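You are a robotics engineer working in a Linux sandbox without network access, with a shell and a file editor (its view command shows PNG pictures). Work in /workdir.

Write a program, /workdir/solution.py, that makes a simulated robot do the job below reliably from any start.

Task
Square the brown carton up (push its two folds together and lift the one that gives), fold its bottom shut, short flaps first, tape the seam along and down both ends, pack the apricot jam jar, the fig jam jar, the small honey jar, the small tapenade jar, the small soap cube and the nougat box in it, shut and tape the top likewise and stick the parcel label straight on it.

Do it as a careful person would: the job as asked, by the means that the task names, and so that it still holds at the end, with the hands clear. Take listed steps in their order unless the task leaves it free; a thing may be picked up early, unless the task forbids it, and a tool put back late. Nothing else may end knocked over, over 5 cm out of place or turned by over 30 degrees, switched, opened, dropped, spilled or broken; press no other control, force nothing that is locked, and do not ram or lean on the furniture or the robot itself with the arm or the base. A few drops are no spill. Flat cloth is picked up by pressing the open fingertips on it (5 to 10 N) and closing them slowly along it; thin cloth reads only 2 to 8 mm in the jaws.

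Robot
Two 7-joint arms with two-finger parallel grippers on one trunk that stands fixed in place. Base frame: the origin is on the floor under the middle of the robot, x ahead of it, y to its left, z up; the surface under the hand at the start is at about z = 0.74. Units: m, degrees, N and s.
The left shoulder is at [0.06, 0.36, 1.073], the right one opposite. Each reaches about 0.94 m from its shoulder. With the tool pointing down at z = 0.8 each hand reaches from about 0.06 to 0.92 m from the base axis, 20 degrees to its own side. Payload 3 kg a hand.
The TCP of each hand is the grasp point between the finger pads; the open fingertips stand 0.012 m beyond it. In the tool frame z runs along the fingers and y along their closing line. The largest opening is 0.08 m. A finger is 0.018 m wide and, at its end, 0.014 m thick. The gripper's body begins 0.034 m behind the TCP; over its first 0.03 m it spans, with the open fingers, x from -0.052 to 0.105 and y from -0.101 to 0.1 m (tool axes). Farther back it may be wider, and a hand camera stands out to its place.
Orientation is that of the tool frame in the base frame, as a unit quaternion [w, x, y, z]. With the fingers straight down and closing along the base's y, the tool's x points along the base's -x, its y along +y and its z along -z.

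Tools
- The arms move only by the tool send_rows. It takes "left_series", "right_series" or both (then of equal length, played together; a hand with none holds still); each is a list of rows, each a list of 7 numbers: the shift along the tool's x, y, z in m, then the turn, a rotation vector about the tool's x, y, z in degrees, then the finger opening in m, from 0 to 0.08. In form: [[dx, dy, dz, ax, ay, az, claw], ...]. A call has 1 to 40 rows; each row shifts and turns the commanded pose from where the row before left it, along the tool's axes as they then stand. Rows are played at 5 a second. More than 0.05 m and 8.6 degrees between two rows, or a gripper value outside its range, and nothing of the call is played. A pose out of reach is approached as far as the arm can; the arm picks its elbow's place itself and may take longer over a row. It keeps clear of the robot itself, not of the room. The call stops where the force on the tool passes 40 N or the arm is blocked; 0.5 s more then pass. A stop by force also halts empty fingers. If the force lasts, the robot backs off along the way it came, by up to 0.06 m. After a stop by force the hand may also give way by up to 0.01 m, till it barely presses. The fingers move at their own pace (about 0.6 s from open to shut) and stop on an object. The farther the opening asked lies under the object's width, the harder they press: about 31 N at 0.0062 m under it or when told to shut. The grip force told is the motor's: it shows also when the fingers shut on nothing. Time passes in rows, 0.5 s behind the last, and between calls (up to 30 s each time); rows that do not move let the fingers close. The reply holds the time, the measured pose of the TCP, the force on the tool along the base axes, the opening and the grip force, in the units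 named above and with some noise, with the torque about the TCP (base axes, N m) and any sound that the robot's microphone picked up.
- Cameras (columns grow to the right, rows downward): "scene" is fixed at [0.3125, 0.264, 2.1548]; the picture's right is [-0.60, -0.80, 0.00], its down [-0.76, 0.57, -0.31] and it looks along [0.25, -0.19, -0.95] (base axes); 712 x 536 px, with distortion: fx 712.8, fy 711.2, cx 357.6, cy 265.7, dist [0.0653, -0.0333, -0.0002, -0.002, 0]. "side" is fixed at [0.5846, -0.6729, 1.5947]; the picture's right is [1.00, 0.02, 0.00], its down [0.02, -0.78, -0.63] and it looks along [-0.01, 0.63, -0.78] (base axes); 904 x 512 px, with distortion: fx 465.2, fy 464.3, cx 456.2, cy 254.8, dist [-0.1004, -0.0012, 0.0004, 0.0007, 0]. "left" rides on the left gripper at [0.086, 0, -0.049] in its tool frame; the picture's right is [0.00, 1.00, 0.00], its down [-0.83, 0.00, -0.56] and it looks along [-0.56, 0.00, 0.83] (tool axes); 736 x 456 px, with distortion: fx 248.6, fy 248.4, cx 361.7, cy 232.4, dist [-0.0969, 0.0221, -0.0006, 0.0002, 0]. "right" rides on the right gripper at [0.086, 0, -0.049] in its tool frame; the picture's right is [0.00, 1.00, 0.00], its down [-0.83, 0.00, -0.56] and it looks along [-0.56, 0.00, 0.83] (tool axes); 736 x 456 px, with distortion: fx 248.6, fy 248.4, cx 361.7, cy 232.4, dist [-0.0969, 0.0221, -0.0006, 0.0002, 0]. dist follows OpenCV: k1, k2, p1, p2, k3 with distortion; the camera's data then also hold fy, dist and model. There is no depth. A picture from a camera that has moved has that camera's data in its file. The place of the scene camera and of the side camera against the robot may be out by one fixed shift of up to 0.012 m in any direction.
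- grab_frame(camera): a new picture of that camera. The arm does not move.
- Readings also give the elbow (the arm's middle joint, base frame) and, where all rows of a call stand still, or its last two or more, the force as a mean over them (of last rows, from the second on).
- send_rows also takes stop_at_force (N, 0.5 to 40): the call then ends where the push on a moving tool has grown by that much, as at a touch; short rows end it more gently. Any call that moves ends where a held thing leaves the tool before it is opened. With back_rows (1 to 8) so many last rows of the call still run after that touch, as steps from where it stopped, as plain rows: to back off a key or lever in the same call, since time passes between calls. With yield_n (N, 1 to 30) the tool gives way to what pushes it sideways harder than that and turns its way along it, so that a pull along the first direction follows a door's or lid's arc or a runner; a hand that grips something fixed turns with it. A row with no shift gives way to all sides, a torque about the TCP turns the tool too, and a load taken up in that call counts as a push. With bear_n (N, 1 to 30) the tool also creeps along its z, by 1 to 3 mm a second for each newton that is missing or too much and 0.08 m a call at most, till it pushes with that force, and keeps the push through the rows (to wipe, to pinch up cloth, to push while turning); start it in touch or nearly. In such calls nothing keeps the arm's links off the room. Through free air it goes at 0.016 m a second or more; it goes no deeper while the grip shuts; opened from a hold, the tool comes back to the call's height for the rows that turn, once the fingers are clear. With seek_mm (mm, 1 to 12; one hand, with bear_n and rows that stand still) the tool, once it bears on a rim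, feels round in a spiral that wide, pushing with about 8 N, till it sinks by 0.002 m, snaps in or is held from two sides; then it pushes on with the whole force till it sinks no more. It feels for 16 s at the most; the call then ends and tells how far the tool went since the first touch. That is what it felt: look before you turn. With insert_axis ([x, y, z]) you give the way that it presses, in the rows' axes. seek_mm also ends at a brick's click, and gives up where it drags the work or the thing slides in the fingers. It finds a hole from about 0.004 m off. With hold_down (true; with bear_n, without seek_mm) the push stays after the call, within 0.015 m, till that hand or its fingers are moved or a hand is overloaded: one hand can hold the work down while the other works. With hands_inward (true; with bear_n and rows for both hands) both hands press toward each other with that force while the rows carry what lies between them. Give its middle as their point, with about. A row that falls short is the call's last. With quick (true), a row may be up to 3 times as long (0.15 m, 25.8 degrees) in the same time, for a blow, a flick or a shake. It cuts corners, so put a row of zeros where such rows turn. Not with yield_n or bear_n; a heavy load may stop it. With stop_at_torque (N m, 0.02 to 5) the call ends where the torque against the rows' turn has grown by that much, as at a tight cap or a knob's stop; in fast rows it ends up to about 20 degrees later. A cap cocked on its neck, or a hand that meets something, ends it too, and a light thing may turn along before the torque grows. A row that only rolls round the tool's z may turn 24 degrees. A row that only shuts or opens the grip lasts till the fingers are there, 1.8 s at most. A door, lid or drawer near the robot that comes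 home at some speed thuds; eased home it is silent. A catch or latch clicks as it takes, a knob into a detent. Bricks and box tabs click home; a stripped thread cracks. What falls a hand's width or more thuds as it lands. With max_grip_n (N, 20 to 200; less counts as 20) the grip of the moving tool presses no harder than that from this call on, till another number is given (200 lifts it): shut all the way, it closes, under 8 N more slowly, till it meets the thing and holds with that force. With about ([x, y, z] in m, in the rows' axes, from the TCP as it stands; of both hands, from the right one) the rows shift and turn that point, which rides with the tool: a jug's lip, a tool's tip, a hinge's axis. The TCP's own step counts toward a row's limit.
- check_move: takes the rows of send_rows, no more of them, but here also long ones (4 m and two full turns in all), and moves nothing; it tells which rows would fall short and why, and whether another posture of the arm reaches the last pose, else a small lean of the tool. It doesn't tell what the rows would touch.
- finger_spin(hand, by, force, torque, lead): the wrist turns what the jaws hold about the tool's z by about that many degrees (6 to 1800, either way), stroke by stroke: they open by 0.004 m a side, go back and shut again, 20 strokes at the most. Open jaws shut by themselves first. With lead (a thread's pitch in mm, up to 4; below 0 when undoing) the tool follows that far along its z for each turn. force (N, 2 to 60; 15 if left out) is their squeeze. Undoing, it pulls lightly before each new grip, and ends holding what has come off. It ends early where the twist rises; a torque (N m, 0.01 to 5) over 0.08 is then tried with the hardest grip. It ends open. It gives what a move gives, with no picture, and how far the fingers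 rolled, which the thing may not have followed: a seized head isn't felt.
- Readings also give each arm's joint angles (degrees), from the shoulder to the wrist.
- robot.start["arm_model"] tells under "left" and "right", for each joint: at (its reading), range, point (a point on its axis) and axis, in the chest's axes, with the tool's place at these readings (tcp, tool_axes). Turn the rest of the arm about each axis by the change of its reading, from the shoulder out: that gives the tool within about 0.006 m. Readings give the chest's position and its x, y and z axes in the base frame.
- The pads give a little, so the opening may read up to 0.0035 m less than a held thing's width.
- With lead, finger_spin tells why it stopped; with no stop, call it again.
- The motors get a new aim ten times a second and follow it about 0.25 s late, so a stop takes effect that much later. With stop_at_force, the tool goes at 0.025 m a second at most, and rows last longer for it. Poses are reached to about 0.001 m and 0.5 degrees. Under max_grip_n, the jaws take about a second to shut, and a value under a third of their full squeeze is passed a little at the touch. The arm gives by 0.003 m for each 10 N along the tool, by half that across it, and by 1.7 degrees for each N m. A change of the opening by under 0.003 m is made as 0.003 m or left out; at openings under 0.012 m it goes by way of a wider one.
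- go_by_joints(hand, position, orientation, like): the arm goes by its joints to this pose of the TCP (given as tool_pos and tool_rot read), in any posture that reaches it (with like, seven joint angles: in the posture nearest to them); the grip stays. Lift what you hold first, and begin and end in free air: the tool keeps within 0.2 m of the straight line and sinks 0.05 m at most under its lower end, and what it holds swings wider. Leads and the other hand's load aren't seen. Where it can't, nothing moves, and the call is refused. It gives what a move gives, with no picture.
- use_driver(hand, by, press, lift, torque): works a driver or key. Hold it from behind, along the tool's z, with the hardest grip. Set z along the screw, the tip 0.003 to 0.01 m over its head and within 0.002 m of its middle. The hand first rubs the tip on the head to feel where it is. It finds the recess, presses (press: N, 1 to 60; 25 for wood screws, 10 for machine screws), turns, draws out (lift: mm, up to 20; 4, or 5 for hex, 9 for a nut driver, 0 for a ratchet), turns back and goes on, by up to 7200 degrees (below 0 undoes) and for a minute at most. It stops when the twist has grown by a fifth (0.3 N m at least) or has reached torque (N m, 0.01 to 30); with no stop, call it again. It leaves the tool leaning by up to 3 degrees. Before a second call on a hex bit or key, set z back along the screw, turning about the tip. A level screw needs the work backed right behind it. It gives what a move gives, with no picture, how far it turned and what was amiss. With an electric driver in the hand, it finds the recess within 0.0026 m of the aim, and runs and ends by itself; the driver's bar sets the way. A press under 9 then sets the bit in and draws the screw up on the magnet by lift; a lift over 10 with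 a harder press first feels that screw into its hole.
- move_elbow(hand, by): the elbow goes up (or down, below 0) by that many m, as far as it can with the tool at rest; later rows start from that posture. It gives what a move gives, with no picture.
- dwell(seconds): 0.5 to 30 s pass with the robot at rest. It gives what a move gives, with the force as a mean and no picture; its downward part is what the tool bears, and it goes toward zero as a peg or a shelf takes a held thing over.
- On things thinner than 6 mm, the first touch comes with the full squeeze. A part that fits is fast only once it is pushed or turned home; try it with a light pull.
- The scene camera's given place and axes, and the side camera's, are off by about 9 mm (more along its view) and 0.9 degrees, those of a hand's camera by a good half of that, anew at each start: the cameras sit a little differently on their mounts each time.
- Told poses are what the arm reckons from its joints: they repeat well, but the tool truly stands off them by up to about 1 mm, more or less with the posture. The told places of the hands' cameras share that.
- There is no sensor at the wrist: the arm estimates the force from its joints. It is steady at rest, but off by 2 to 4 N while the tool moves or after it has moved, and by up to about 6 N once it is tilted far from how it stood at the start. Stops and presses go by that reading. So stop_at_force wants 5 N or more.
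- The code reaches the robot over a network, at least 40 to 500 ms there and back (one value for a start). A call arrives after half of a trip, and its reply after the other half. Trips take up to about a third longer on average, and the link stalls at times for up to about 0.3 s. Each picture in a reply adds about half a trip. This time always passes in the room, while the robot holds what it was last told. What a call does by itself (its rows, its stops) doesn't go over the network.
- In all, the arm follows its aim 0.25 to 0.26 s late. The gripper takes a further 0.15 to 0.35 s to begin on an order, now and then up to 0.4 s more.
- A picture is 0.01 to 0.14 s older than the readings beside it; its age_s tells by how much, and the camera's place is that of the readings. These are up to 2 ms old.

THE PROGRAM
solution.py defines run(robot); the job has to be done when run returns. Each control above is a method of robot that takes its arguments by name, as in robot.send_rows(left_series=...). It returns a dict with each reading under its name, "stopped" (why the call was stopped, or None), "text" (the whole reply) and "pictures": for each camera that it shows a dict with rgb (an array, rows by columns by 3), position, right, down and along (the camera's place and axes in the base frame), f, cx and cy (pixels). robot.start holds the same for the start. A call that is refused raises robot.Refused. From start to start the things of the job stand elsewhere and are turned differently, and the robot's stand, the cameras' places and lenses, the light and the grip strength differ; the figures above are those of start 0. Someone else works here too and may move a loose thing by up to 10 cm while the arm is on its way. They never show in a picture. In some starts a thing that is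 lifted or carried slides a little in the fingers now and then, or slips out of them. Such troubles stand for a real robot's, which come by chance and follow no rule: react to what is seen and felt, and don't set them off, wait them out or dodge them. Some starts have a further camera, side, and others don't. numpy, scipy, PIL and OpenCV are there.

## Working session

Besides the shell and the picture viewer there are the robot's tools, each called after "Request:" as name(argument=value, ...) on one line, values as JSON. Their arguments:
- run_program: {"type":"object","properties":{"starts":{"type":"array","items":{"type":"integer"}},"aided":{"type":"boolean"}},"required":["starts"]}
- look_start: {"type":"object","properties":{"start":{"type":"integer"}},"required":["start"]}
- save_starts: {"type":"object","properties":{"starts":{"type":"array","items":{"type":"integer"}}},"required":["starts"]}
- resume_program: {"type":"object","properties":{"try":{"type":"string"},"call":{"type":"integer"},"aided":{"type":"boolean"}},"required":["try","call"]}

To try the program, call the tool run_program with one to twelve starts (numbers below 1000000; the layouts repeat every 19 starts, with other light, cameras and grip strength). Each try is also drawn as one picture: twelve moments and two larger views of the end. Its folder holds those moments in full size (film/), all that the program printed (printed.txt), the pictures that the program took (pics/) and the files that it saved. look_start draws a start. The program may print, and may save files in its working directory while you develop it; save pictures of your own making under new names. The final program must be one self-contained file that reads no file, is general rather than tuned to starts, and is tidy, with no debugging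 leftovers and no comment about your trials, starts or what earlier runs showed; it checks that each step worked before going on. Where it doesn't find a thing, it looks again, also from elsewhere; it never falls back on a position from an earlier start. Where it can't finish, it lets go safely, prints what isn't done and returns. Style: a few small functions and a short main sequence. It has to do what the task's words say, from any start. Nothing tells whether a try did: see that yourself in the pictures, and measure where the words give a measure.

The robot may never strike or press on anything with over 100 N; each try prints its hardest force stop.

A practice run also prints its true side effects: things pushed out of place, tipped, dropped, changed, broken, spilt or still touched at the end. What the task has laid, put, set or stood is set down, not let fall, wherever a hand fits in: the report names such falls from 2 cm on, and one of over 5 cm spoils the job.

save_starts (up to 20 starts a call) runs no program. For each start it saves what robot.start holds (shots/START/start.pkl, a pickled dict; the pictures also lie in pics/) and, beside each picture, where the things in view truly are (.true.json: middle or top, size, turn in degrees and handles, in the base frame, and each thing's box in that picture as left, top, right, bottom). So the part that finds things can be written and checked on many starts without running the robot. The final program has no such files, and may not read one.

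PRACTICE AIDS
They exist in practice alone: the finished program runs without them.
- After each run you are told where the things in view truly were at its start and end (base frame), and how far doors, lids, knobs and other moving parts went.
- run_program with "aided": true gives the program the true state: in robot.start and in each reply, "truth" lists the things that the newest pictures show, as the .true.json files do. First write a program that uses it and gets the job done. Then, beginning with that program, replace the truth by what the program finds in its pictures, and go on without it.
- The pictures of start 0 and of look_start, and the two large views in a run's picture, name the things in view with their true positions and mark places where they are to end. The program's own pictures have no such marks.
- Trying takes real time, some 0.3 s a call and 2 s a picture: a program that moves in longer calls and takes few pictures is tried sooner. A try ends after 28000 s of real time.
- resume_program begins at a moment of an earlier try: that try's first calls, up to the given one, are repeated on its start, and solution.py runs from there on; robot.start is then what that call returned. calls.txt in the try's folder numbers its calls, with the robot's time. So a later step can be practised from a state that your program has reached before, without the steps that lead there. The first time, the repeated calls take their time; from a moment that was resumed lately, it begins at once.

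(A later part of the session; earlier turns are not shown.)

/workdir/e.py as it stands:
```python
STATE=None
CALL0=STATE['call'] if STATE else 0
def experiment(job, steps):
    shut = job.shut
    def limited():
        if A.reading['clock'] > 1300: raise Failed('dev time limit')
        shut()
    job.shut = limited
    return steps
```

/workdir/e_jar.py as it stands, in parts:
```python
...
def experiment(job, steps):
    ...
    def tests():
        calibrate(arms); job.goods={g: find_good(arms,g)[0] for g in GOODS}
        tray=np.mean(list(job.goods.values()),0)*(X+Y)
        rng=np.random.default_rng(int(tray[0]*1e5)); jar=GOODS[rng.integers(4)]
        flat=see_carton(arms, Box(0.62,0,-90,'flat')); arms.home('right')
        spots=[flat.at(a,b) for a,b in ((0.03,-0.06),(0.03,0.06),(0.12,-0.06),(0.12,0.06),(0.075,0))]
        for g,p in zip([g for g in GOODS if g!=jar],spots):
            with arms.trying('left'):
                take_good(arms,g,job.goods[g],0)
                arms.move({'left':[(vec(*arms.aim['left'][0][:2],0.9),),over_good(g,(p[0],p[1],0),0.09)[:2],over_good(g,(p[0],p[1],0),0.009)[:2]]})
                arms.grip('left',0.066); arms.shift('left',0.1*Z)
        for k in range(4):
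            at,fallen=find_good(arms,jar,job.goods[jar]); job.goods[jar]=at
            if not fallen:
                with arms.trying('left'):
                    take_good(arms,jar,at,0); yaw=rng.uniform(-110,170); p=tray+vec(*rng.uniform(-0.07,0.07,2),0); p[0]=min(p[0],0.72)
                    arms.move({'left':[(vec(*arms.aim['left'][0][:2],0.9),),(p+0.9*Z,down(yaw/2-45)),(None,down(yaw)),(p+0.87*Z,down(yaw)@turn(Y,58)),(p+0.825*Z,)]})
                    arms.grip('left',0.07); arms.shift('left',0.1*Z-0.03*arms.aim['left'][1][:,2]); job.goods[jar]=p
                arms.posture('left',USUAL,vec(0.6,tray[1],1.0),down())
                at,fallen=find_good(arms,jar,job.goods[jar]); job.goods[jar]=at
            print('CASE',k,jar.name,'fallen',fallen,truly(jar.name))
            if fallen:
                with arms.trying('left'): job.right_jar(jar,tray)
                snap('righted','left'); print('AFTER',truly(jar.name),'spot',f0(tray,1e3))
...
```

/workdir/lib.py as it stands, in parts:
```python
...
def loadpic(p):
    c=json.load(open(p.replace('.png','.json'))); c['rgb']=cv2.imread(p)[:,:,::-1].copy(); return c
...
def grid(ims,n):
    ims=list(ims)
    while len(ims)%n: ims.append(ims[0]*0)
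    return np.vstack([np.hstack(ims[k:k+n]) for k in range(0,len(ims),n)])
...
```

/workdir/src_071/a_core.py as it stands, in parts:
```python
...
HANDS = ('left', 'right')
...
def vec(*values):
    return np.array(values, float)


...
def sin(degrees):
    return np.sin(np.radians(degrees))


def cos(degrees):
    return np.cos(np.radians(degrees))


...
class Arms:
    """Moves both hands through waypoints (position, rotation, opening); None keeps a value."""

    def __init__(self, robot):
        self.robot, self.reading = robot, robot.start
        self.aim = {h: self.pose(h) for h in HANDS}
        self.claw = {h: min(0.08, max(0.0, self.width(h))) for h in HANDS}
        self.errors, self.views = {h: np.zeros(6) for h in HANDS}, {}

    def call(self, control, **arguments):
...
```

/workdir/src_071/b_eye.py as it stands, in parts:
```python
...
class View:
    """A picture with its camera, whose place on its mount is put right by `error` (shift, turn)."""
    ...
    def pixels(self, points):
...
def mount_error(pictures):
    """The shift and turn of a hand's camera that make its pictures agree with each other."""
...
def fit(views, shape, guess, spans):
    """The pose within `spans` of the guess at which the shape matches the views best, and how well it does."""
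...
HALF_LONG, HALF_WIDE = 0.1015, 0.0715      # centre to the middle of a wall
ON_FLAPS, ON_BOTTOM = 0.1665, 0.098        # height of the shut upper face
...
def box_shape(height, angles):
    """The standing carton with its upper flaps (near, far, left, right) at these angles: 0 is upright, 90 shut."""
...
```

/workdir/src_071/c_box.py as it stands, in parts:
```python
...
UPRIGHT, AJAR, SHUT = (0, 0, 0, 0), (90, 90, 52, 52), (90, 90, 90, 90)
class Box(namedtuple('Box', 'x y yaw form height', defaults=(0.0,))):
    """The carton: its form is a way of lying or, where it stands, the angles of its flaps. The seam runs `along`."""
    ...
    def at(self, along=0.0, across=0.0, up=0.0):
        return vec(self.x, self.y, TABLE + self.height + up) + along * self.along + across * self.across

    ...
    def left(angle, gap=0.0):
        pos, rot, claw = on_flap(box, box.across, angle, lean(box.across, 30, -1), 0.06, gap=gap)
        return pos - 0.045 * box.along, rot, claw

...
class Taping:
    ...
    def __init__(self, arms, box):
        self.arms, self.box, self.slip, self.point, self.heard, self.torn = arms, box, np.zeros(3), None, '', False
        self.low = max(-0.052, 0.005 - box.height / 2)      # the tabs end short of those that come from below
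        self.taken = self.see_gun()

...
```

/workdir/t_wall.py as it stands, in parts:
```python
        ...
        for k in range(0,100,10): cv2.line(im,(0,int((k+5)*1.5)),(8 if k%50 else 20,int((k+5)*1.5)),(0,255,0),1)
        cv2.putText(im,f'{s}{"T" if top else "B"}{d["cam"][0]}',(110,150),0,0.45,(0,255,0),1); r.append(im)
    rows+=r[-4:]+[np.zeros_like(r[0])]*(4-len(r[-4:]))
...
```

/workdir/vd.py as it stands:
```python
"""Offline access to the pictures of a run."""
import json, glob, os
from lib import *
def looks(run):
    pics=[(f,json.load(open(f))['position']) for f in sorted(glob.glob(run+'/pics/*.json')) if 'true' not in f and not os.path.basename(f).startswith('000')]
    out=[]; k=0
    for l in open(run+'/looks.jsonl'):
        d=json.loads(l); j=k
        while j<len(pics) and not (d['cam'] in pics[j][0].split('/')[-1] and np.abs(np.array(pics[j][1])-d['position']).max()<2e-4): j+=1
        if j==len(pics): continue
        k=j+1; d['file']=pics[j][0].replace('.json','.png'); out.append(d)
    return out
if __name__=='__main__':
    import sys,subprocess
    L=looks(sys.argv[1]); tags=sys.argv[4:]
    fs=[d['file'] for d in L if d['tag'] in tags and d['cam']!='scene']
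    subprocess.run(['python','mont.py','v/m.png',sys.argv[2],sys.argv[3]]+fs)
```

```bash
cd /workdir && cat > t_check.py <<'EOF'
import sys,cv2,numpy as np,json,glob
from off import *
from multiprocessing import Pool
run=sys.argv[1]
def one(s):
    fs=sorted(glob.glob(f'runs/{run}_start{s}/pics/*.png'),key=lambda f:int(f.split('/')[-1].split('_')[0]))
    J=[json.load(open(f[:-3]+'json')) for f in fs]
    cal={h:[loadpic(f) for f in fs if h in f.split('/')[-1] and int(f.split('/')[-1].split('_')[0])>0][:7] for h in HANDS}
    err={h:mount_error(cal[h]) for h in HANDS}
    def V(i): return View(loadpic(fs[i]),err['left' if 'left' in fs[i].split('/')[-1] else 'right'])
    idx=[i for i,(f,j) in enumerate(zip(fs,J)) if f.endswith('left.png') and abs(np.degrees(np.arctan2(j['along'][1],j['along'][0]))+25)<1.0 and abs(j['along'][2]+0.826)<0.01 and i+1<len(fs) and J[i+1]['along'][1]>0.2]
    out={}
    for i in idx:
        top=J[i]['position'][2]<1.08; h=ON_BOTTOM if top else ON_FLAPS
        p=vec(*J[i]['position']); g=vec(p[0]+0.086*cos(25)+0.18,p[1]-0.086*sin(25)-0.2,0)
        pose,m=fit([V(i-2),V(i-1)],box_shape(h,SHUT),g,(0.04,0.04,10)); box=Box(*pose,SHUT,h); r=[]
        for k,end in ((i,-HALF_LONG-0.0015),(i+1,HALF_LONG+0.0015)):
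            v=V(k); g=np.array([[box.at(end,a,-u) for a in np.arange(-0.05,0.05,0.001)] for u in np.arange(-0.005,0.1,0.001)])
            im=cv2.remap(v.rgb[...,::-1].copy(),v.pixels(g),None,cv2.INTER_CUBIC); im=np.clip(im*(110/im.mean()),0,255).astype(np.uint8)
            im=cv2.resize(im,(130,156))
            for q in range(0,100,10): cv2.line(im,(0,int((q+5)*1.5)),(8 if q%50 else 20,int((q+5)*1.5)),(0,255,0),1)
            cv2.putText(im,f'{s}{"T" if top else "B"}',(70,150),0,0.45,(0,255,0),1); r.append(im)
        if not top: r.append(plan(V(i-2),box))
        out[top]=r
    if True in out:
        pose,m=fit([V(-2),V(-1)],box_shape(ON_BOTTOM,SHUT),vec(*box[:3]),(0.04,0.04,10)); out[True].append(plan(V(-1),Box(*pose,SHUT,ON_BOTTOM)))
    z=[np.zeros((156,130,3),np.uint8)]*3
    return np.hstack(out.get(False,z)+out.get(True,z))
def plan(v,box):
    g=np.array([[box.at(-u,-a) for a in np.arange(-0.09,0.09,0.001)] for u in np.arange(-0.108,0.108,0.001)])
    im=cv2.remap(v.rgb[...,::-1].copy(),v.pixels(g),None,cv2.INTER_CUBIC); return cv2.resize(np.clip(im*(110/im.mean()),0,255).astype(np.uint8),(130,156),interpolation=cv2.INTER_AREA)
with Pool(4) as P: rows=P.map(one,sys.argv[2:])
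cv2.imwrite('m.png',grid(rows,2))
EOF
time python t_check.py 071 119 120 121 122 123 124 125 126 127 128 129 130
```

```text
real	1m46.477s
user	3m18.145s
sys	0m8.307s
```

View /workdir/m.png

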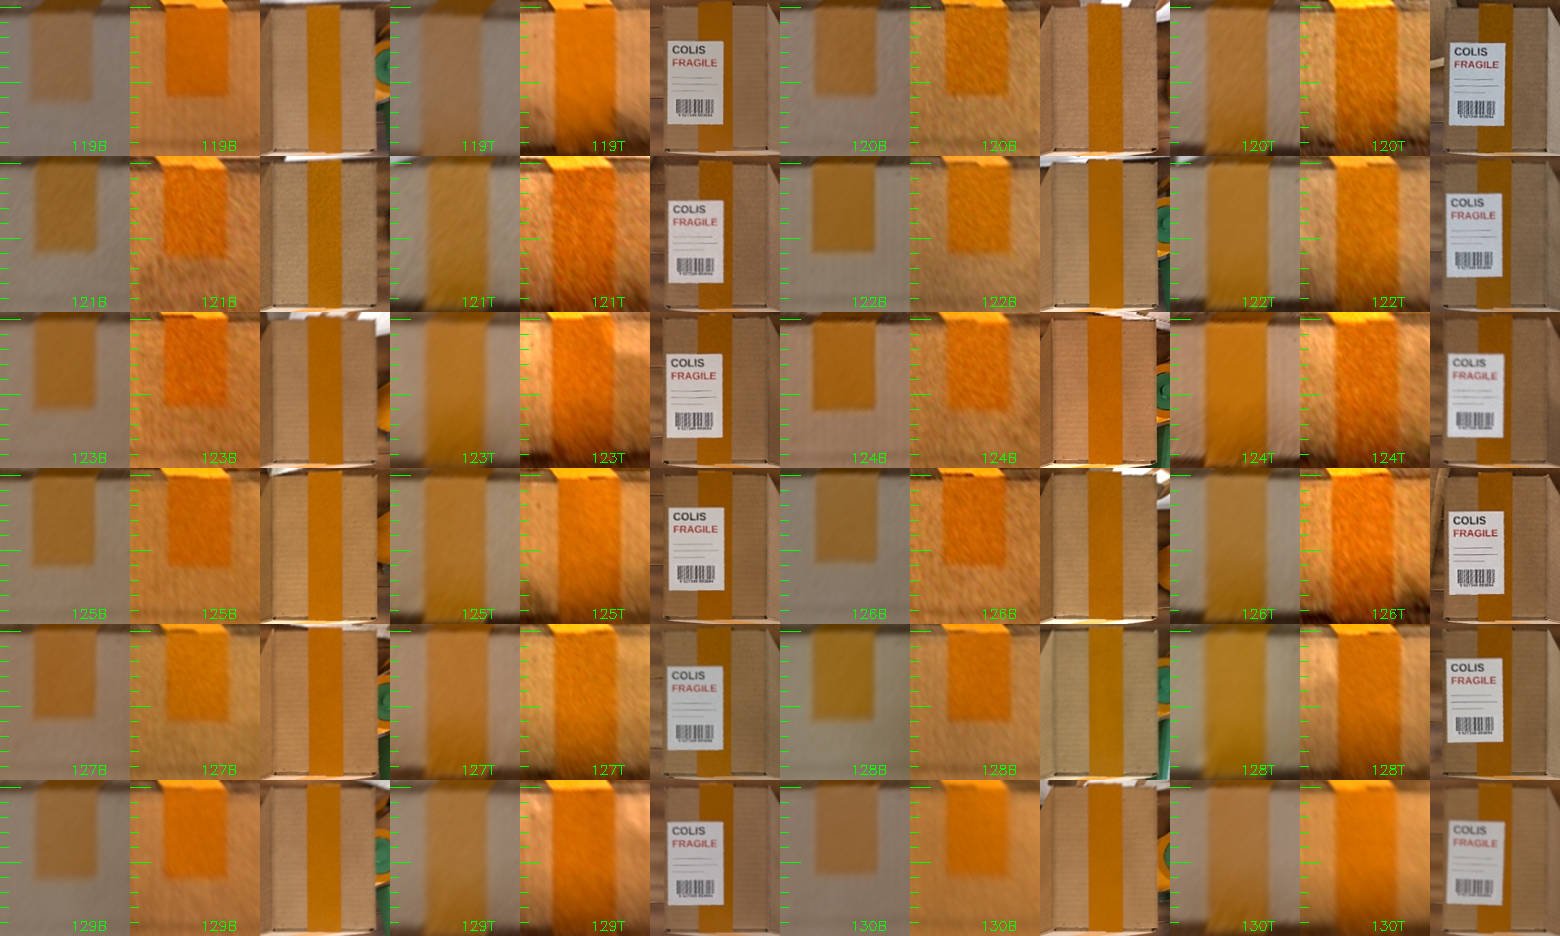

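```bash
cd /workdir && cat > t_pack.py <<'EOF'
import sys,cv2,numpy as np,json,glob
from lib import *
run=sys.argv[1]; o=[]
for s in sys.argv[2:]:
    fs=sorted(glob.glob(f'runs/{run}_start{s}/pics/*left.png'),key=lambda f:int(f.split('/')[-1].split('_')[0]))
    J=[json.load(open(f[:-3]+'json')) for f in fs]
    idx=[i for i,j in enumerate(J) if abs(j['position'][2]-(0.998+0.049))<0.004 and abs(j['along'][1])<0.02 and j['position'][1]<0.1 and 0.43<j['position'][0]<0.53]
    c=loadpic(fs[idx[-1]]); p=c['position']; x,y=p[0]+0.096,p[1]
    im=top(c,0.8,x-0.13,x+0.13,y-0.11,y+0.11,0.001)[...,::-1].copy(); im=np.clip(im*(90/im.mean()),0,255).astype(np.uint8)
    cv2.putText(im,f'{s} n={len(idx)}',(5,18),0,0.55,(0,255,0),2); o.append(im[:258,:218])
cv2.imwrite('m.png',grid(o,6))
EOF
python t_pack.py 071 119 120 121 122 123 124 125 126 127 128 129 130; for s in 124 128 129 130; do echo $s; cat runs/071_start$s/printed.txt | cut -c1-200; grep -n -i 'stop\|left the' runs/071_start$s/calls.txt | head; done
```

```text
124
Trouble: the nougat box is no longer there
128
Trouble: stopped in row 14 (right hand): the held thing left the tool; the commanded pose is now the measured one
129
Trouble: the fingers did not find the nougat box
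130
Trouble: stopped in row 9 (left hand): the held thing left the tool; the commanded pose is now the measured one
Trouble: the nougat box is no longer there
```

View /workdir/m.png

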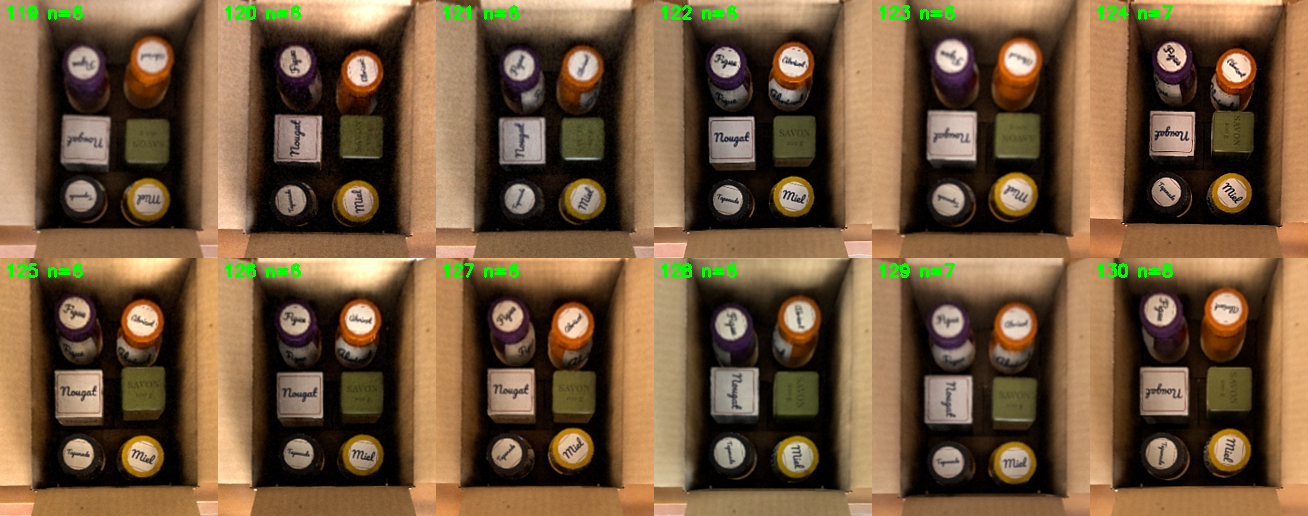

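```bash
cd /workdir && sed -i 's|# the tabs end short of those that come from below|# the roller goes no lower than the middle of a wall|' src/c_box.py && sed -i 's/for k in range(4):/for k in range(3):/' e_jar.py && cp e_jar.py e.py && ./B
```

```text
UNDEFINED hand in top
UNDEFINED side in top
UNDEFINED form in top
UNDEFINED angle in top
```

Request:
run_program(starts=[95,96,97,98,99,112,113,104], aided=true)

```text
start 95: the program ran to its end; ended at 385 s after 213 calls; force stops 0; side effects: none; picture: runs/072_start95/film.png
truly, at the start (base frame, m): brown carton middle [0.552, 0.057, 0.741], turned -55.0 degrees; apricot jam jar middle [0.734, 0.365, 0.774], turned -134.0 degrees; brown carton inside top [0.517, 0.033, 0.813], turned -55.0 degrees; fig jam jar middle [0.677, 0.305, 0.774], turned -134.0 degrees; small honey jar middle [0.795, 0.306, 0.774], turned -134.0 degrees; small tapenade jar middle [0.739, 0.247, 0.774], turned -134.0 degrees; small soap cube middle [0.672, 0.423, 0.767], turned -134.0 degrees; nougat box middle [0.616, 0.364, 0.765], turned -134.0 degrees; parcel label middle [0.621, -0.453, 0.815], turned -99.0 degrees; brown carton left bottom flap middle [0.469, 0.036, 0.747], turned to 0.0 degrees (shut 90.0, open 0.0); brown carton front bottom flap middle [0.484, 0.009, 0.741], turned to 0.0 degrees (shut 90.0, open 0.0); brown carton back bottom flap middle [0.564, -0.105, 0.75], turned to 0.0 degrees (shut 90.0, open 0.0); brown carton left wall middle [0.534, 0.082, 0.747], turned to 2.0 degrees (shut 90.0, open 0.0); brown carton back wall middle [0.632, -0.057, 0.75], turned to 178.0 degrees (shut 90.0, open 0.0); brown carton left top flap middle [0.599, 0.127, 0.747], turned to 0.0 degrees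 (shut 90.0, open 0.0); brown carton front top flap middle [0.619, 0.105, 0.741], turned to 0.0 degrees (shut 90.0, open 0.0)
truly, at the end (base frame, m): brown carton middle [0.552, 0.057, 0.745], turned -55.0 degrees; apricot jam jar middle [0.703, 0.35, 0.774], turned -52.0 degrees; brown carton inside top [0.519, 0.031, 0.816], turned -55.0 degrees; fig jam jar middle [0.56, -0.059, 0.78], turned -133.0 degrees; small honey jar middle [0.659, 0.009, 0.78], turned -134.0 degrees; small tapenade jar middle [0.614, -0.133, 0.777], turned -133.0 degrees; small soap cube middle [0.711, -0.067, 0.77], turned -90.0 degrees; nougat box middle [0.636, -0.06, 0.77], turned -90.0 degrees; parcel label middle [0.621, -0.453, 0.815], turned -99.0 degrees; goods tray middle [0.704, 0.332, 0.748], turned -134.0 degrees; brown carton left top flap middle [0.599, 0.127, 0.752], turned to -0.0 degrees (shut 90.0, open 0.0); brown carton front top flap middle [0.619, 0.105, 0.745], turned to 0.0 degrees (shut 90.0, open 0.0); green tape gun middle [0.606, -0.291, 0.769], turned -6.0 degrees; brown carton back bottom flap middle [0.564, -0.105, 0.748], turned to 0.4 degrees (shut 90.0, open 0.0); brown carton left wall middle [0.534, 0.081, 0.752], turned to 2.0 degrees (shut 90.0, open 0.0); label feeder middle [0.646, -0.458, 0.777], turned -99.0 degrees
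truly, parts that move: brown carton left bottom flap turns from 90 (shut) to 0 (open) degrees: 0 at the start, 0 to 0 on the way, -0 at the end; brown carton front bottom flap turns from 90 (shut) to 0 (open) degrees: 0 at the start, 0 to 0.1 on the way, 0.1 at the end; brown carton back bottom flap turns from 90 (shut) to 0 (open) degrees: 0 at the start, 0 to 0.5 on the way, 0.4 at the end; brown carton left wall turns from 90 (shut) to 0 (open) degrees: 2 at the start, 2 to 2 on the way, 2 at the end; brown carton back wall turns from 90 (shut) to 0 (open) degrees: 178 at the start, 178 to 178 on the way, 178 at the end; brown carton left top flap turns from 90 (shut) to 0 (open) degrees: 0 at the start, 0 to 0 on the way, -0 at the end; brown carton front top flap turns from 90 (shut) to 0 (open) degrees: 0 at the start, 0 to 0 on the way, 0 at the end; brown carton right bottom flap turns from 90 (shut) to 0 (open) degrees: -0 at the start, -0 to -0 on the way, -0 at the end

start 96: the program ran to its end; ended at 393 s after 189 calls; force stops 0; side effects: none; picture: runs/072_start96/film.png
truly, at the start (base frame, m): brown carton middle [0.616, -0.018, 0.741], turned -71.0 degrees; apricot jam jar middle [0.778, 0.273, 0.774], turned -89.0 degrees; brown carton inside top [0.576, -0.032, 0.813], turned -71.0 degrees; fig jam jar middle [0.779, 0.191, 0.774], turned -89.0 degrees; small honey jar middle [0.863, 0.274, 0.774], turned -89.0 degrees; small tapenade jar middle [0.864, 0.192, 0.774], turned -89.0 degrees; small soap cube middle [0.693, 0.272, 0.767], turned -89.0 degrees; nougat box middle [0.694, 0.19, 0.765], turned -89.0 degrees; parcel label middle [0.74, -0.507, 0.815], turned -87.0 degrees; green tape gun middle [0.664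, -0.318, 0.769], turned 1.0 degrees; brown carton back wall middle [0.66, -0.151, 0.75], turned to 178.0 degrees (shut 90.0, open 0.0); brown carton back bottom flap middle [0.582, -0.178, 0.75], turned to 0.0 degrees (shut 90.0, open 0.0); brown carton right bottom flap middle [0.595, -0.205, 0.744], turned to -0.0 degrees (shut 90.0, open 0.0); brown carton back top flap middle [0.739, -0.124, 0.75], turned to 0.0 degrees (shut 90.0, open 0.0); goods tray middle [0.778, 0.232, 0.748], turned -89.0 degrees; carton leaflet middle [0.974, -0.187, 0.873], turned -98.0 degrees
truly, at the end (base frame, m): brown carton middle [0.616, -0.019, 0.745], turned -71.0 degrees; apricot jam jar middle [0.678, 0.204, 0.779], turned 98.0 degrees; brown carton inside top [0.576, -0.034, 0.816], turned -71.0 degrees; fig jam jar middle [0.586, -0.131, 0.78], turned -90.0 degrees; small honey jar middle [0.699, -0.098, 0.78], turned -90.0 degrees; small tapenade jar middle [0.618, -0.167, 0.779], turned -90.0 degrees; small soap cube middle [0.742, -0.188, 0.77], turned -90.0 degrees; nougat box middle [0.694, -0.165, 0.774], turned -76.0 degrees; parcel label middle [0.74, -0.507, 0.815], turned -87.0 degrees; goods tray middle [0.778, 0.232, 0.748], turned -89.0 degrees; brown carton left top flap middle [0.681, 0.035, 0.752], turned to 0.0 degrees (shut 90.0, open 0.0); brown carton left wall middle [0.606, 0.01, 0.752], turned to 2.0 degrees (shut 90.0, open 0.0); brown carton front top flap middle [0.694, 0.008, 0.745], turned to 0.0 degrees (shut 90.0, open 0.0); brown carton left bottom flap middle [0.531, -0.016, 0.752], turned to 0.0 degrees (shut 90.0, open 0.0); brown carton front bottom flap middle [0.537, -0.045, 0.745], turned to 0.1 degrees (shut 90.0, open 0.0); brown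 carton back bottom flap middle [0.582, -0.178, 0.748], turned to 0.3 degrees (shut 90.0, open 0.0)
truly, parts that move: brown carton back wall turns from 90 (shut) to 0 (open) degrees: 178 at the start, 178 to 178 on the way, 178 at the end; brown carton back bottom flap turns from 90 (shut) to 0 (open) degrees: 0 at the start, 0 to 0.5 on the way, 0.3 at the end; brown carton right bottom flap turns from 90 (shut) to 0 (open) degrees: -0 at the start, -0.1 to 0.2 on the way, 0.1 at the end; brown carton back top flap turns from 90 (shut) to 0 (open) degrees: 0 at the start, 0 to 0.5 on the way, 0.4 at the end; brown carton front bottom flap turns from 90 (shut) to 0 (open) degrees: 0 at the start, 0 to 0.1 on the way, 0.1 at the end; brown carton left bottom flap turns from 90 (shut) to 0 (open) degrees: 0 at the start, 0 to 0 on the way, 0 at the end; brown carton right top flap turns from 90 (shut) to 0 (open) degrees: -0 at the start, -0.1 to -0 on the way, -0 at the end; brown carton left wall turns from 90 (shut) to 0 (open) degrees: 2 at the start, 2 to 2 on the way, 2 at the end

start 97: the program ran to its end; ended at 315 s after 159 calls; force stops 0; side effects: none; picture: runs/072_start97/film.png
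truly, at the start (base frame, m): brown carton middle [0.615, 0.085, 0.741], turned -81.0 degrees; apricot jam jar middle [0.788, 0.381, 0.774], turned -174.0 degrees; brown carton inside top [0.573, 0.078, 0.813], turned -81.0 degrees; fig jam jar middle [0.707, 0.372, 0.774], turned -174.0 degrees; small honey jar middle [0.798, 0.296, 0.774], turned -174.0 degrees; small tapenade jar middle [0.717, 0.287, 0.774], turned -174.0 degrees; small soap cube middle [0.779, 0.465, 0.767], turned -174.0 degrees; nougat box middle [0.697, 0.456, 0.765], turned -174.0 degrees; parcel label middle [0.715, -0.402, 0.815], turned -87.0 degrees; green tape gun middle [0.675, -0.232, 0.769], turned 6.0 degrees; brown carton back wall middle [0.637, -0.053, 0.75], turned to 178.0 degrees (shut 90.0, open 0.0); brown carton back bottom flap middle [0.556, -0.066, 0.75], turned to 0.0 degrees (shut 90.0, open 0.0); brown carton back top flap middle [0.719, -0.039, 0.75], turned to 0.0 degrees (shut 90.0, open 0.0); brown carton front bottom flap middle [0.533, 0.072, 0.741], turned to 0.0 degrees (shut 90.0, open 0.0); brown carton front top flap middle [0.697, 0.099, 0.741], turned to 0.0 degrees (shut 90.0, open 0.0); brown carton left wall middle [0.61, 0.115, 0.747], turned to 2.0 degrees (shut 90.0, open 0.0)
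truly, at the end (base frame, m): brown carton middle [0.615, 0.085, 0.745], turned -81.0 degrees; apricot jam jar middle [0.743, 0.386, 0.774], turned 74.0 degrees; brown carton inside top [0.574, 0.076, 0.816], turned -81.0 degrees; fig jam jar middle [0.572, -0.023, 0.78], turned -174.0 degrees; small honey jar middle [0.691, -0.005, 0.78], turned -174.0 degrees; small tapenade jar middle [0.587, -0.113, 0.777], turned -173.0 degrees; small soap cube middle [0.705, -0.093, 0.771], turned 180.0 degrees; nougat box middle [0.639, -0.058, 0.77], turned -180.0 degrees; parcel label middle [0.715, -0.402, 0.815], turned -87.0 degrees; goods tray middle [0.748, 0.376, 0.748], turned -174.0 degrees; brown carton left top flap middle [0.688, 0.128, 0.752], turned to -0.0 degrees (shut 90.0, open 0.0); brown carton left wall middle [0.61, 0.115, 0.752], turned to 2.0 degrees (shut 90.0, open 0.0); brown carton front top flap middle [0.697, 0.099, 0.745], turned to 0.1 degrees (shut 90.0, open 0.0); green tape gun middle [0.675, -0.232, 0.769], turned 6.0 degrees; brown carton left bottom flap middle [0.531, 0.102, 0.752], turned to -0.0 degrees (shut 90.0, open 0.0); brown carton back bottom flap middle [0.556, -0.067, 0.748], turned to 0.4 degrees (shut 90.0, open 0.0)
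truly, parts that move: brown carton back wall turns from 90 (shut) to 0 (open) degrees: 178 at the start, 178 to 178 on the way, 178 at the end; brown carton back bottom flap turns from 90 (shut) to 0 (open) degrees: 0 at the start, 0 to 0.5 on the way, 0.4 at the end; brown carton back top flap turns from 90 (shut) to 0 (open) degrees: 0 at the start, 0 to 0.5 on the way, 0.4 at the end; brown carton front bottom flap turns from 90 (shut) to 0 (open) degrees: 0 at the start, 0 to 0.1 on the way, 0.1 at the end; brown carton front top flap turns from 90 (shut) to 0 (open) degrees: 0 at the start, 0 to 0.1 on the way, 0.1 at the end; brown carton left wall turns from 90 (shut) to 0 (open) degrees: 2 at the start, 2 to 2 on the way, 2 at the end; brown carton left bottom flap turns from 90 (shut) to 0 (open) degrees: 0 at the start, 0 to 0 on the way, -0 at the end; brown carton left top flap turns from 90 (shut) to 0 (open) degrees: 0 at the start, 0 to 0 on the way, -0 at the end

start 98: the program ran to its end; ended at 307 s after 156 calls; force stops 0; side effects: none; picture: runs/072_start98/film.png
truly, at the start (base frame, m): brown carton middle [0.666, -0.041, 0.741], turned -123.0 degrees; apricot jam jar middle [0.661, 0.257, 0.774], turned -179.0 degrees; brown carton inside top [0.631, -0.018, 0.813], turned -123.0 degrees; fig jam jar middle [0.579, 0.255, 0.774], turned -179.0 degrees; small honey jar middle [0.663, 0.172, 0.774], turned -179.0 degrees; small tapenade jar middle [0.581, 0.17, 0.774], turned -179.0 degrees; small soap cube middle [0.659, 0.342, 0.767], turned -179.0 degrees; nougat box middle [0.578, 0.34, 0.765], turned -179.0 degrees; parcel label middle [0.689, -0.509, 0.815], turned -92.0 degrees; brown carton back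 wall middle [0.59, -0.158, 0.75], turned to 178.0 degrees (shut 90.0, open 0.0); brown carton back top flap middle [0.659, -0.203, 0.75], turned to 0.0 degrees (shut 90.0, open 0.0); brown carton right wall middle [0.573, -0.183, 0.744], turned to 2.0 degrees (shut 90.0, open 0.0); brown carton back bottom flap middle [0.52, -0.113, 0.75], turned to 0.0 degrees (shut 90.0, open 0.0); brown carton right top flap middle [0.64, -0.227, 0.744], turned to -0.0 degrees (shut 90.0, open 0.0); brown carton right bottom flap middle [0.506, -0.14, 0.744], turned to -0.0 degrees (shut 90.0, open 0.0); brown carton front top flap middle [0.735, -0.086, 0.741], turned to 0.0 degrees (shut 90.0, open 0.0)
truly, at the end (base frame, m): brown carton middle [0.666, -0.041, 0.745], turned -123.0 degrees; apricot jam jar middle [0.561, -0.095, 0.78], turned -173.0 degrees; brown carton inside top [0.629, -0.02, 0.816], turned -123.0 degrees; fig jam jar middle [0.663, -0.148, 0.781], turned -179.0 degrees; small honey jar middle [0.505, -0.169, 0.777], turned -180.0 degrees; small tapenade jar middle [0.612, 0.266, 0.774], turned 111.0 degrees; small soap cube middle [0.606, -0.217, 0.771], turned -180.0 degrees; nougat box middle [0.584, -0.156, 0.77], turned -179.0 degrees; parcel label middle [0.689, -0.509, 0.815], turned -92.0 degrees; goods tray middle [0.62, 0.256, 0.748], turned -179.0 degrees; brown carton left bottom flap middle [0.616, 0.028, 0.752], turned to -0.0 degrees (shut 90.0, open 0.0); brown carton front bottom flap middle [0.596, 0.004, 0.745], turned to 0.1 degrees (shut 90.0, open 0.0); brown carton right bottom flap middle [0.506, -0.14, 0.741], turned to 0.0 degrees (shut 90.0, open 0.0); brown carton right wall middle [0.573, -0.183, 0.741], turned to 2.0 degrees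 (shut 90.0, open 0.0); brown carton left wall middle [0.682, -0.016, 0.752], turned to 2.0 degrees (shut 90.0, open 0.0); brown carton back bottom flap middle [0.52, -0.113, 0.748], turned to 0.4 degrees (shut 90.0, open 0.0)
truly, parts that move: brown carton back wall turns from 90 (shut) to 0 (open) degrees: 178 at the start, 178 to 178 on the way, 178 at the end; brown carton back top flap turns from 90 (shut) to 0 (open) degrees: 0 at the start, 0 to 0.4 on the way, 0.4 at the end; brown carton right wall turns from 90 (shut) to 0 (open) degrees: 2 at the start, 2 to 2 on the way, 2 at the end; brown carton back bottom flap turns from 90 (shut) to 0 (open) degrees: 0 at the start, 0 to 0.5 on the way, 0.4 at the end; brown carton right top flap turns from 90 (shut) to 0 (open) degrees: -0 at the start, -0 to -0 on the way, 0 at the end; brown carton right bottom flap turns from 90 (shut) to 0 (open) degrees: -0 at the start, -0.1 to -0 on the way, 0 at the end; brown carton front top flap turns from 90 (shut) to 0 (open) degrees: 0 at the start, 0 to 0.1 on the way, 0.1 at the end; brown carton left bottom flap turns from 90 (shut) to 0 (open) degrees: 0 at the start, 0 to 0 on the way, -0 at the end

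start 99: the program ran to its end; ended at 260 s after 150 calls; force stops 0; side effects: none; picture: runs/072_start99/film.png
truly, at the start (base frame, m): brown carton middle [0.647, 0.027, 0.741], turned -119.0 degrees; apricot jam jar middle [0.744, 0.284, 0.774], turned 93.0 degrees; brown carton inside top [0.61, 0.047, 0.813], turned -119.0 degrees; fig jam jar middle [0.74, 0.366, 0.774], turned 93.0 degrees; small honey jar middle [0.66, 0.279, 0.774], turned 93.0 degrees; small tapenade jar middle [0.655, 0.361, 0.774], turned 93.0 degrees; small soap cube middle [0.829, 0.288, 0.767], turned 93.0 degrees; nougat box middle [0.825, 0.37, 0.765], turned 93.0 degrees; parcel label middle [0.67, -0.513, 0.815], turned -89.0 degrees; brown carton back bottom flap middle [0.507, -0.056, 0.75], turned to 0.0 degrees (shut 90.0, open 0.0); brown carton right bottom flap middle [0.496, -0.084, 0.744], turned to -0.0 degrees (shut 90.0, open 0.0); brown carton back wall middle [0.58, -0.096, 0.75], turned to 178.0 degrees (shut 90.0, open 0.0); brown carton front bottom flap middle [0.574, 0.067, 0.741], turned to 0.0 degrees (shut 90.0, open 0.0); brown carton back top flap middle [0.653, -0.136, 0.75], turned to 0.0 degrees (shut 90.0, open 0.0); brown carton left bottom flap middle [0.592, 0.092, 0.747], turned to 0.0 degrees (shut 90.0, open 0.0); brown carton left wall middle [0.661, 0.053, 0.747], turned to 2.0 degrees (shut 90.0, open 0.0)
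truly, at the end (base frame, m): brown carton middle [0.647, 0.027, 0.745], turned -119.0 degrees; apricot jam jar middle [0.545, -0.037, 0.78], turned 92.0 degrees; brown carton inside top [0.609, 0.045, 0.816], turned -119.0 degrees; fig jam jar middle [0.651, -0.095, 0.78], turned 94.0 degrees; small honey jar middle [0.499, -0.114, 0.777], turned 97.0 degrees; small tapenade jar middle [0.736, 0.337, 0.774], turned -122.0 degrees; small soap cube middle [0.608, -0.172, 0.77], turned 90.0 degrees; nougat box middle [0.577, -0.101, 0.77], turned 90.0 degrees; parcel label middle [0.67, -0.513, 0.815], turned -89.0 degrees; goods tray middle [0.742, 0.325, 0.748], turned 93.0 degrees; brown carton left bottom flap middle [0.592, 0.091, 0.752], turned to -0.0 degrees (shut 90.0, open 0.0); brown carton left wall middle [0.661, 0.053, 0.752], turned to 2.0 degrees (shut 90.0, open 0.0); brown carton front bottom flap middle [0.574, 0.067, 0.745], turned to 0.1 degrees (shut 90.0, open 0.0); brown carton right wall middle [0.565, -0.122, 0.741], turned to 2.0 degrees (shut 90.0, open 0.0); brown carton right bottom flap middle [0.496, -0.084, 0.741], turned to 0.0 degrees (shut 90.0, open 0.0); brown carton left top flap middle [0.731, 0.015, 0.752], turned to 0.0 degrees (shut 90.0, open 0.0)
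truly, parts that move: brown carton back bottom flap turns from 90 (shut) to 0 (open) degrees: 0 at the start, 0 to 0.5 on the way, 0.4 at the end; brown carton right bottom flap turns from 90 (shut) to 0 (open) degrees: -0 at the start, -0 to -0 on the way, 0 at the end; brown carton back wall turns from 90 (shut) to 0 (open) degrees: 178 at the start, 178 to 178 on the way, 178 at the end; brown carton front bottom flap turns from 90 (shut) to 0 (open) degrees: 0 at the start, 0 to 0.1 on the way, 0.1 at the end; brown carton back top flap turns from 90 (shut) to 0 (open) degrees: 0 at the start, 0 to 0.5 on the way, 0.4 at the end; brown carton left bottom flap turns from 90 (shut) to 0 (open) degrees: 0 at the start, 0 to 0 on the way, -0 at the end; brown carton left wall turns from 90 (shut) to 0 (open) degrees: 2 at the start, 2 to 2 on the way, 2 at the end; brown carton right wall turns from 90 (shut) to 0 (open) degrees: 2 at the start, 2 to 2 on the way, 2 at the end

start 112: the program ran to its end; ended at 374 s after 184 calls; force stops 0; side effects: none; picture: runs/072_start112/film.png
truly, at the start (base frame, m): brown carton middle [0.633, 0.06, 0.741], turned -64.0 degrees; apricot jam jar middle [0.627, 0.278, 0.774], turned 71.0 degrees; brown carton inside top [0.595, 0.042, 0.813], turned -64.0 degrees; fig jam jar middle [0.653, 0.356, 0.774], turned 71.0 degrees; small honey jar middle [0.546, 0.306, 0.774], turned 71.0 degrees; small tapenade jar middle [0.573, 0.384, 0.774], turned 71.0 degrees; small soap cube middle [0.707, 0.25, 0.767], turned 71.0 degrees; nougat box middle [0.734, 0.328, 0.765], turned 71.0 degrees; parcel label middle [0.665, -0.418, 0.815], turned -75.0 degrees; brown carton back bottom flap middle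 [0.62, -0.102, 0.75], turned to 0.0 degrees (shut 90.0, open 0.0); brown carton back wall middle [0.695, -0.066, 0.75], turned to 178.0 degrees (shut 90.0, open 0.0); brown carton front bottom flap middle [0.559, 0.024, 0.741], turned to 0.0 degrees (shut 90.0, open 0.0); brown carton left bottom flap middle [0.548, 0.052, 0.747], turned to 0.0 degrees (shut 90.0, open 0.0); green tape gun middle [0.665, -0.245, 0.769], turned -4.0 degrees; brown carton left wall middle [0.62, 0.087, 0.747], turned to 2.0 degrees (shut 90.0, open 0.0); brown carton back top flap middle [0.769, -0.029, 0.75], turned to 0.0 degrees (shut 90.0, open 0.0)
truly, at the end (base frame, m): brown carton middle [0.633, 0.06, 0.745], turned -64.0 degrees; apricot jam jar middle [0.623, -0.057, 0.78], turned 71.0 degrees; brown carton inside top [0.596, 0.039, 0.816], turned -64.0 degrees; fig jam jar middle [0.731, -0.003, 0.78], turned 71.0 degrees; small honey jar middle [0.545, 0.294, 0.774], turned 70.0 degrees; small tapenade jar middle [0.63, 0.328, 0.774], turned 26.0 degrees; small soap cube middle [0.776, -0.088, 0.77], turned 92.0 degrees; nougat box middle [0.697, -0.069, 0.77], turned 90.0 degrees; parcel label middle [0.665, -0.418, 0.815], turned -75.0 degrees; goods tray middle [0.64, 0.317, 0.748], turned 71.0 degrees; brown carton left top flap middle [0.691, 0.122, 0.752], turned to 0.0 degrees (shut 90.0, open 0.0); brown carton left wall middle [0.62, 0.087, 0.752], turned to 2.0 degrees (shut 90.0, open 0.0); brown carton front top flap middle [0.708, 0.096, 0.745], turned to 0.0 degrees (shut 90.0, open 0.0); brown carton left bottom flap middle [0.549, 0.052, 0.752], turned to 0.0 degrees (shut 90.0, open 0.0); green tape gun middle [0.665, -0.245, 0.769], turned -4.0 degrees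; brown carton front bottom flap middle [0.559, 0.024, 0.745], turned to 0.1 degrees (shut 90.0, open 0.0)
truly, parts that move: brown carton back bottom flap turns from 90 (shut) to 0 (open) degrees: 0 at the start, 0 to 0.5 on the way, 0.4 at the end; brown carton back wall turns from 90 (shut) to 0 (open) degrees: 178 at the start, 178 to 178 on the way, 178 at the end; brown carton front bottom flap turns from 90 (shut) to 0 (open) degrees: 0 at the start, 0 to 0.1 on the way, 0.1 at the end; brown carton left bottom flap turns from 90 (shut) to 0 (open) degrees: 0 at the start, 0 to 0 on the way, 0 at the end; brown carton left wall turns from 90 (shut) to 0 (open) degrees: 2 at the start, 2 to 2 on the way, 2 at the end; brown carton back top flap turns from 90 (shut) to 0 (open) degrees: 0 at the start, 0 to 0.5 on the way, 0.4 at the end; brown carton right bottom flap turns from 90 (shut) to 0 (open) degrees: -0 at the start, -0 to -0 on the way, -0 at the end; brown carton left top flap turns from 90 (shut) to 0 (open) degrees: 0 at the start, 0 to 0 on the way, 0 at the end

start 113: the program ran to its end; ended at 381 s after 190 calls; force stops 0; side effects: none; picture: runs/072_start113/film.png
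truly, at the start (base frame, m): brown carton middle [0.612, -0.063, 0.741], turned -89.0 degrees; apricot jam jar middle [0.694, 0.233, 0.774], turned -134.0 degrees; brown carton inside top [0.57, -0.064, 0.813], turned -89.0 degrees; fig jam jar middle [0.636, 0.174, 0.774], turned -134.0 degrees; small honey jar middle [0.755, 0.174, 0.774], turned -134.0 degrees; small tapenade jar middle [0.697, 0.115, 0.774], turned -134.0 degrees; small soap cube middle [0.633, 0.292, 0.767], turned -134.0 degrees; nougat box middle [0.576, 0.234, 0.765], turned -134.0 degrees; parcel label middle [0.659, -0.562, 0.815], turned -84.0 degrees; brown carton back wall middle [0.615, -0.203, 0.75], turned to 178.0 degrees (shut 90.0, open 0.0); brown carton back bottom flap middle [0.532, -0.205, 0.75], turned to 0.0 degrees (shut 90.0, open 0.0); brown carton right bottom flap middle [0.536, -0.235, 0.744], turned to -0.0 degrees (shut 90.0, open 0.0); brown carton back top flap middle [0.698, -0.201, 0.75], turned to 0.0 degrees (shut 90.0, open 0.0); green tape gun middle [0.59, -0.378, 0.769], turned 8.0 degrees; goods tray middle [0.665, 0.204, 0.748], turned -134.0 degrees; brown carton front bottom flap middle [0.529, -0.065, 0.741], turned to 0.0 degrees (shut 90.0, open 0.0)
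truly, at the end (base frame, m): brown carton middle [0.612, -0.063, 0.745], turned -89.0 degrees; apricot jam jar middle [0.537, -0.167, 0.78], turned -135.0 degrees; brown carton inside top [0.57, -0.067, 0.816], turned -89.0 degrees; fig jam jar middle [0.671, -0.158, 0.78], turned -133.0 degrees; small honey jar middle [0.658, 0.217, 0.774], turned 147.0 degrees; small tapenade jar middle [0.596, -0.155, 0.781], turned -135.0 degrees; small soap cube middle [0.693, -0.267, 0.77], turned -93.0 degrees; nougat box middle [0.643, -0.219, 0.774], turned 91.0 degrees; parcel label middle [0.659, -0.562, 0.815], turned -84.0 degrees; goods tray middle [0.665, 0.204, 0.748], turned -134.0 degrees; brown carton left top flap middle [0.691, -0.032, 0.752], turned to 0.0 degrees (shut 90.0, open 0.0); brown carton left wall middle [0.611, -0.033, 0.752], turned to 2.0 degrees (shut 90.0, open 0.0); brown carton back bottom flap middle [0.532, -0.205, 0.748], turned to 0.4 degrees (shut 90.0, open 0.0); brown carton right bottom flap middle [0.536, -0.235, 0.741], turned to 0.0 degrees (shut 90.0, open 0.0); green tape gun middle [0.59, -0.378, 0.769], turned 8.0 degrees; brown carton left bottom flap middle [0.532, -0.035, 0.752], turned to 0.0 degrees (shut 90.0, open 0.0)
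truly, parts that move: brown carton back wall turns from 90 (shut) to 0 (open) degrees: 178 at the start, 178 to 178 on the way, 178 at the end; brown carton back bottom flap turns from 90 (shut) to 0 (open) degrees: 0 at the start, 0 to 0.5 on the way, 0.4 at the end; brown carton right bottom flap turns from 90 (shut) to 0 (open) degrees: -0 at the start, -0.1 to -0 on the way, 0 at the end; brown carton back top flap turns from 90 (shut) to 0 (open) degrees: 0 at the start, 0 to 0.5 on the way, 0.4 at the end; brown carton front bottom flap turns from 90 (shut) to 0 (open) degrees: 0 at the start, 0 to 0.1 on the way, 0.1 at the end; brown carton right top flap turns from 90 (shut) to 0 (open) degrees: -0 at the start, -0 to -0 on the way, -0 at the end; brown carton left wall turns from 90 (shut) to 0 (open) degrees: 2 at the start, 2 to 2 on the way, 2 at the end; brown carton left bottom flap turns from 90 (shut) to 0 (open) degrees: 0 at the start, 0 to 0 on the way, 0 at the end

start 104: the program ran to its end; ended at 251 s after 135 calls; force stops 0; side effects: none; picture: runs/072_start104/film.png
truly, at the start (base frame, m): brown carton middle [0.587, 0.035, 0.741], turned -69.0 degrees; apricot jam jar middle [0.591, 0.318, 0.774], turned 69.0 degrees; brown carton inside top [0.547, 0.02, 0.813], turned -69.0 degrees; fig jam jar middle [0.62, 0.395, 0.774], turned 69.0 degrees; small honey jar middle [0.512, 0.348, 0.774], turned 69.0 degrees; small tapenade jar middle [0.541, 0.425, 0.774], turned 69.0 degrees; small soap cube middle [0.671, 0.288, 0.767], turned 69.0 degrees; nougat box middle [0.7, 0.365, 0.765], turned 69.0 degrees; parcel label middle [0.612, -0.463, 0.815], turned -83.0 degrees; brown carton back wall middle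 [0.636, -0.096, 0.75], turned to 178.0 degrees (shut 90.0, open 0.0); brown carton right wall middle [0.647, -0.124, 0.744], turned to 2.0 degrees (shut 90.0, open 0.0); brown carton back top flap middle [0.714, -0.067, 0.75], turned to 0.0 degrees (shut 90.0, open 0.0); brown carton right top flap middle [0.721, -0.096, 0.744], turned to -0.0 degrees (shut 90.0, open 0.0); brown carton back bottom flap middle [0.559, -0.125, 0.75], turned to 0.0 degrees (shut 90.0, open 0.0); brown carton right bottom flap middle [0.573, -0.152, 0.744], turned to -0.0 degrees (shut 90.0, open 0.0); goods tray middle [0.606, 0.357, 0.748], turned 69.0 degrees
truly, at the end (base frame, m): brown carton middle [0.587, 0.035, 0.745], turned -69.0 degrees; apricot jam jar middle [0.567, -0.081, 0.78], turned 69.0 degrees; brown carton inside top [0.548, 0.017, 0.816], turned -69.0 degrees; fig jam jar middle [0.682, 0.315, 0.769], turned 70.0 degrees; small honey jar middle [0.682, -0.038, 0.78], turned 70.0 degrees; small tapenade jar middle [0.595, -0.15, 0.778], turned 69.0 degrees; small soap cube middle [0.715, -0.126, 0.77], turned 91.0 degrees; nougat box middle [0.695, 0.376, 0.765], turned 61.0 degrees; parcel label middle [0.612, -0.463, 0.815], turned -83.0 degrees; goods tray middle [0.606, 0.357, 0.748], turned 69.0 degrees; green tape gun middle [0.597, -0.309, 0.769], turned 0.0 degrees; brown carton left top flap middle [0.651, 0.091, 0.752], turned to 0.0 degrees (shut 90.0, open 0.0); brown carton back bottom flap middle [0.559, -0.126, 0.748], turned to 0.4 degrees (shut 90.0, open 0.0); brown carton right bottom flap middle [0.573, -0.153, 0.741], turned to 0.0 degrees (shut 90.0, open 0.0); brown carton left wall middle [0.576, 0.063, 0.752], turned to 2.0 degrees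 (shut 90.0, open 0.0); brown carton front top flap middle [0.664, 0.064, 0.745], turned to 0.0 degrees (shut 90.0, open 0.0)
truly, parts that move: brown carton back wall turns from 90 (shut) to 0 (open) degrees: 178 at the start, 178 to 178 on the way, 178 at the end; brown carton right wall turns from 90 (shut) to 0 (open) degrees: 2 at the start, 2 to 2 on the way, 2 at the end; brown carton back top flap turns from 90 (shut) to 0 (open) degrees: 0 at the start, 0 to 0.5 on the way, 0.4 at the end; brown carton right top flap turns from 90 (shut) to 0 (open) degrees: -0 at the start, -0.1 to -0 on the way, 0 at the end; brown carton back bottom flap turns from 90 (shut) to 0 (open) degrees: 0 at the start, 0 to 0.5 on the way, 0.4 at the end; brown carton right bottom flap turns from 90 (shut) to 0 (open) degrees: -0 at the start, -0 to 0.1 on the way, 0 at the end; brown carton left bottom flap turns from 90 (shut) to 0 (open) degrees: 0 at the start, 0 to 0 on the way, 0 at the end; brown carton left wall turns from 90 (shut) to 0 (open) degrees: 2 at the start, 2 to 2 on the way, 2 at the end
```

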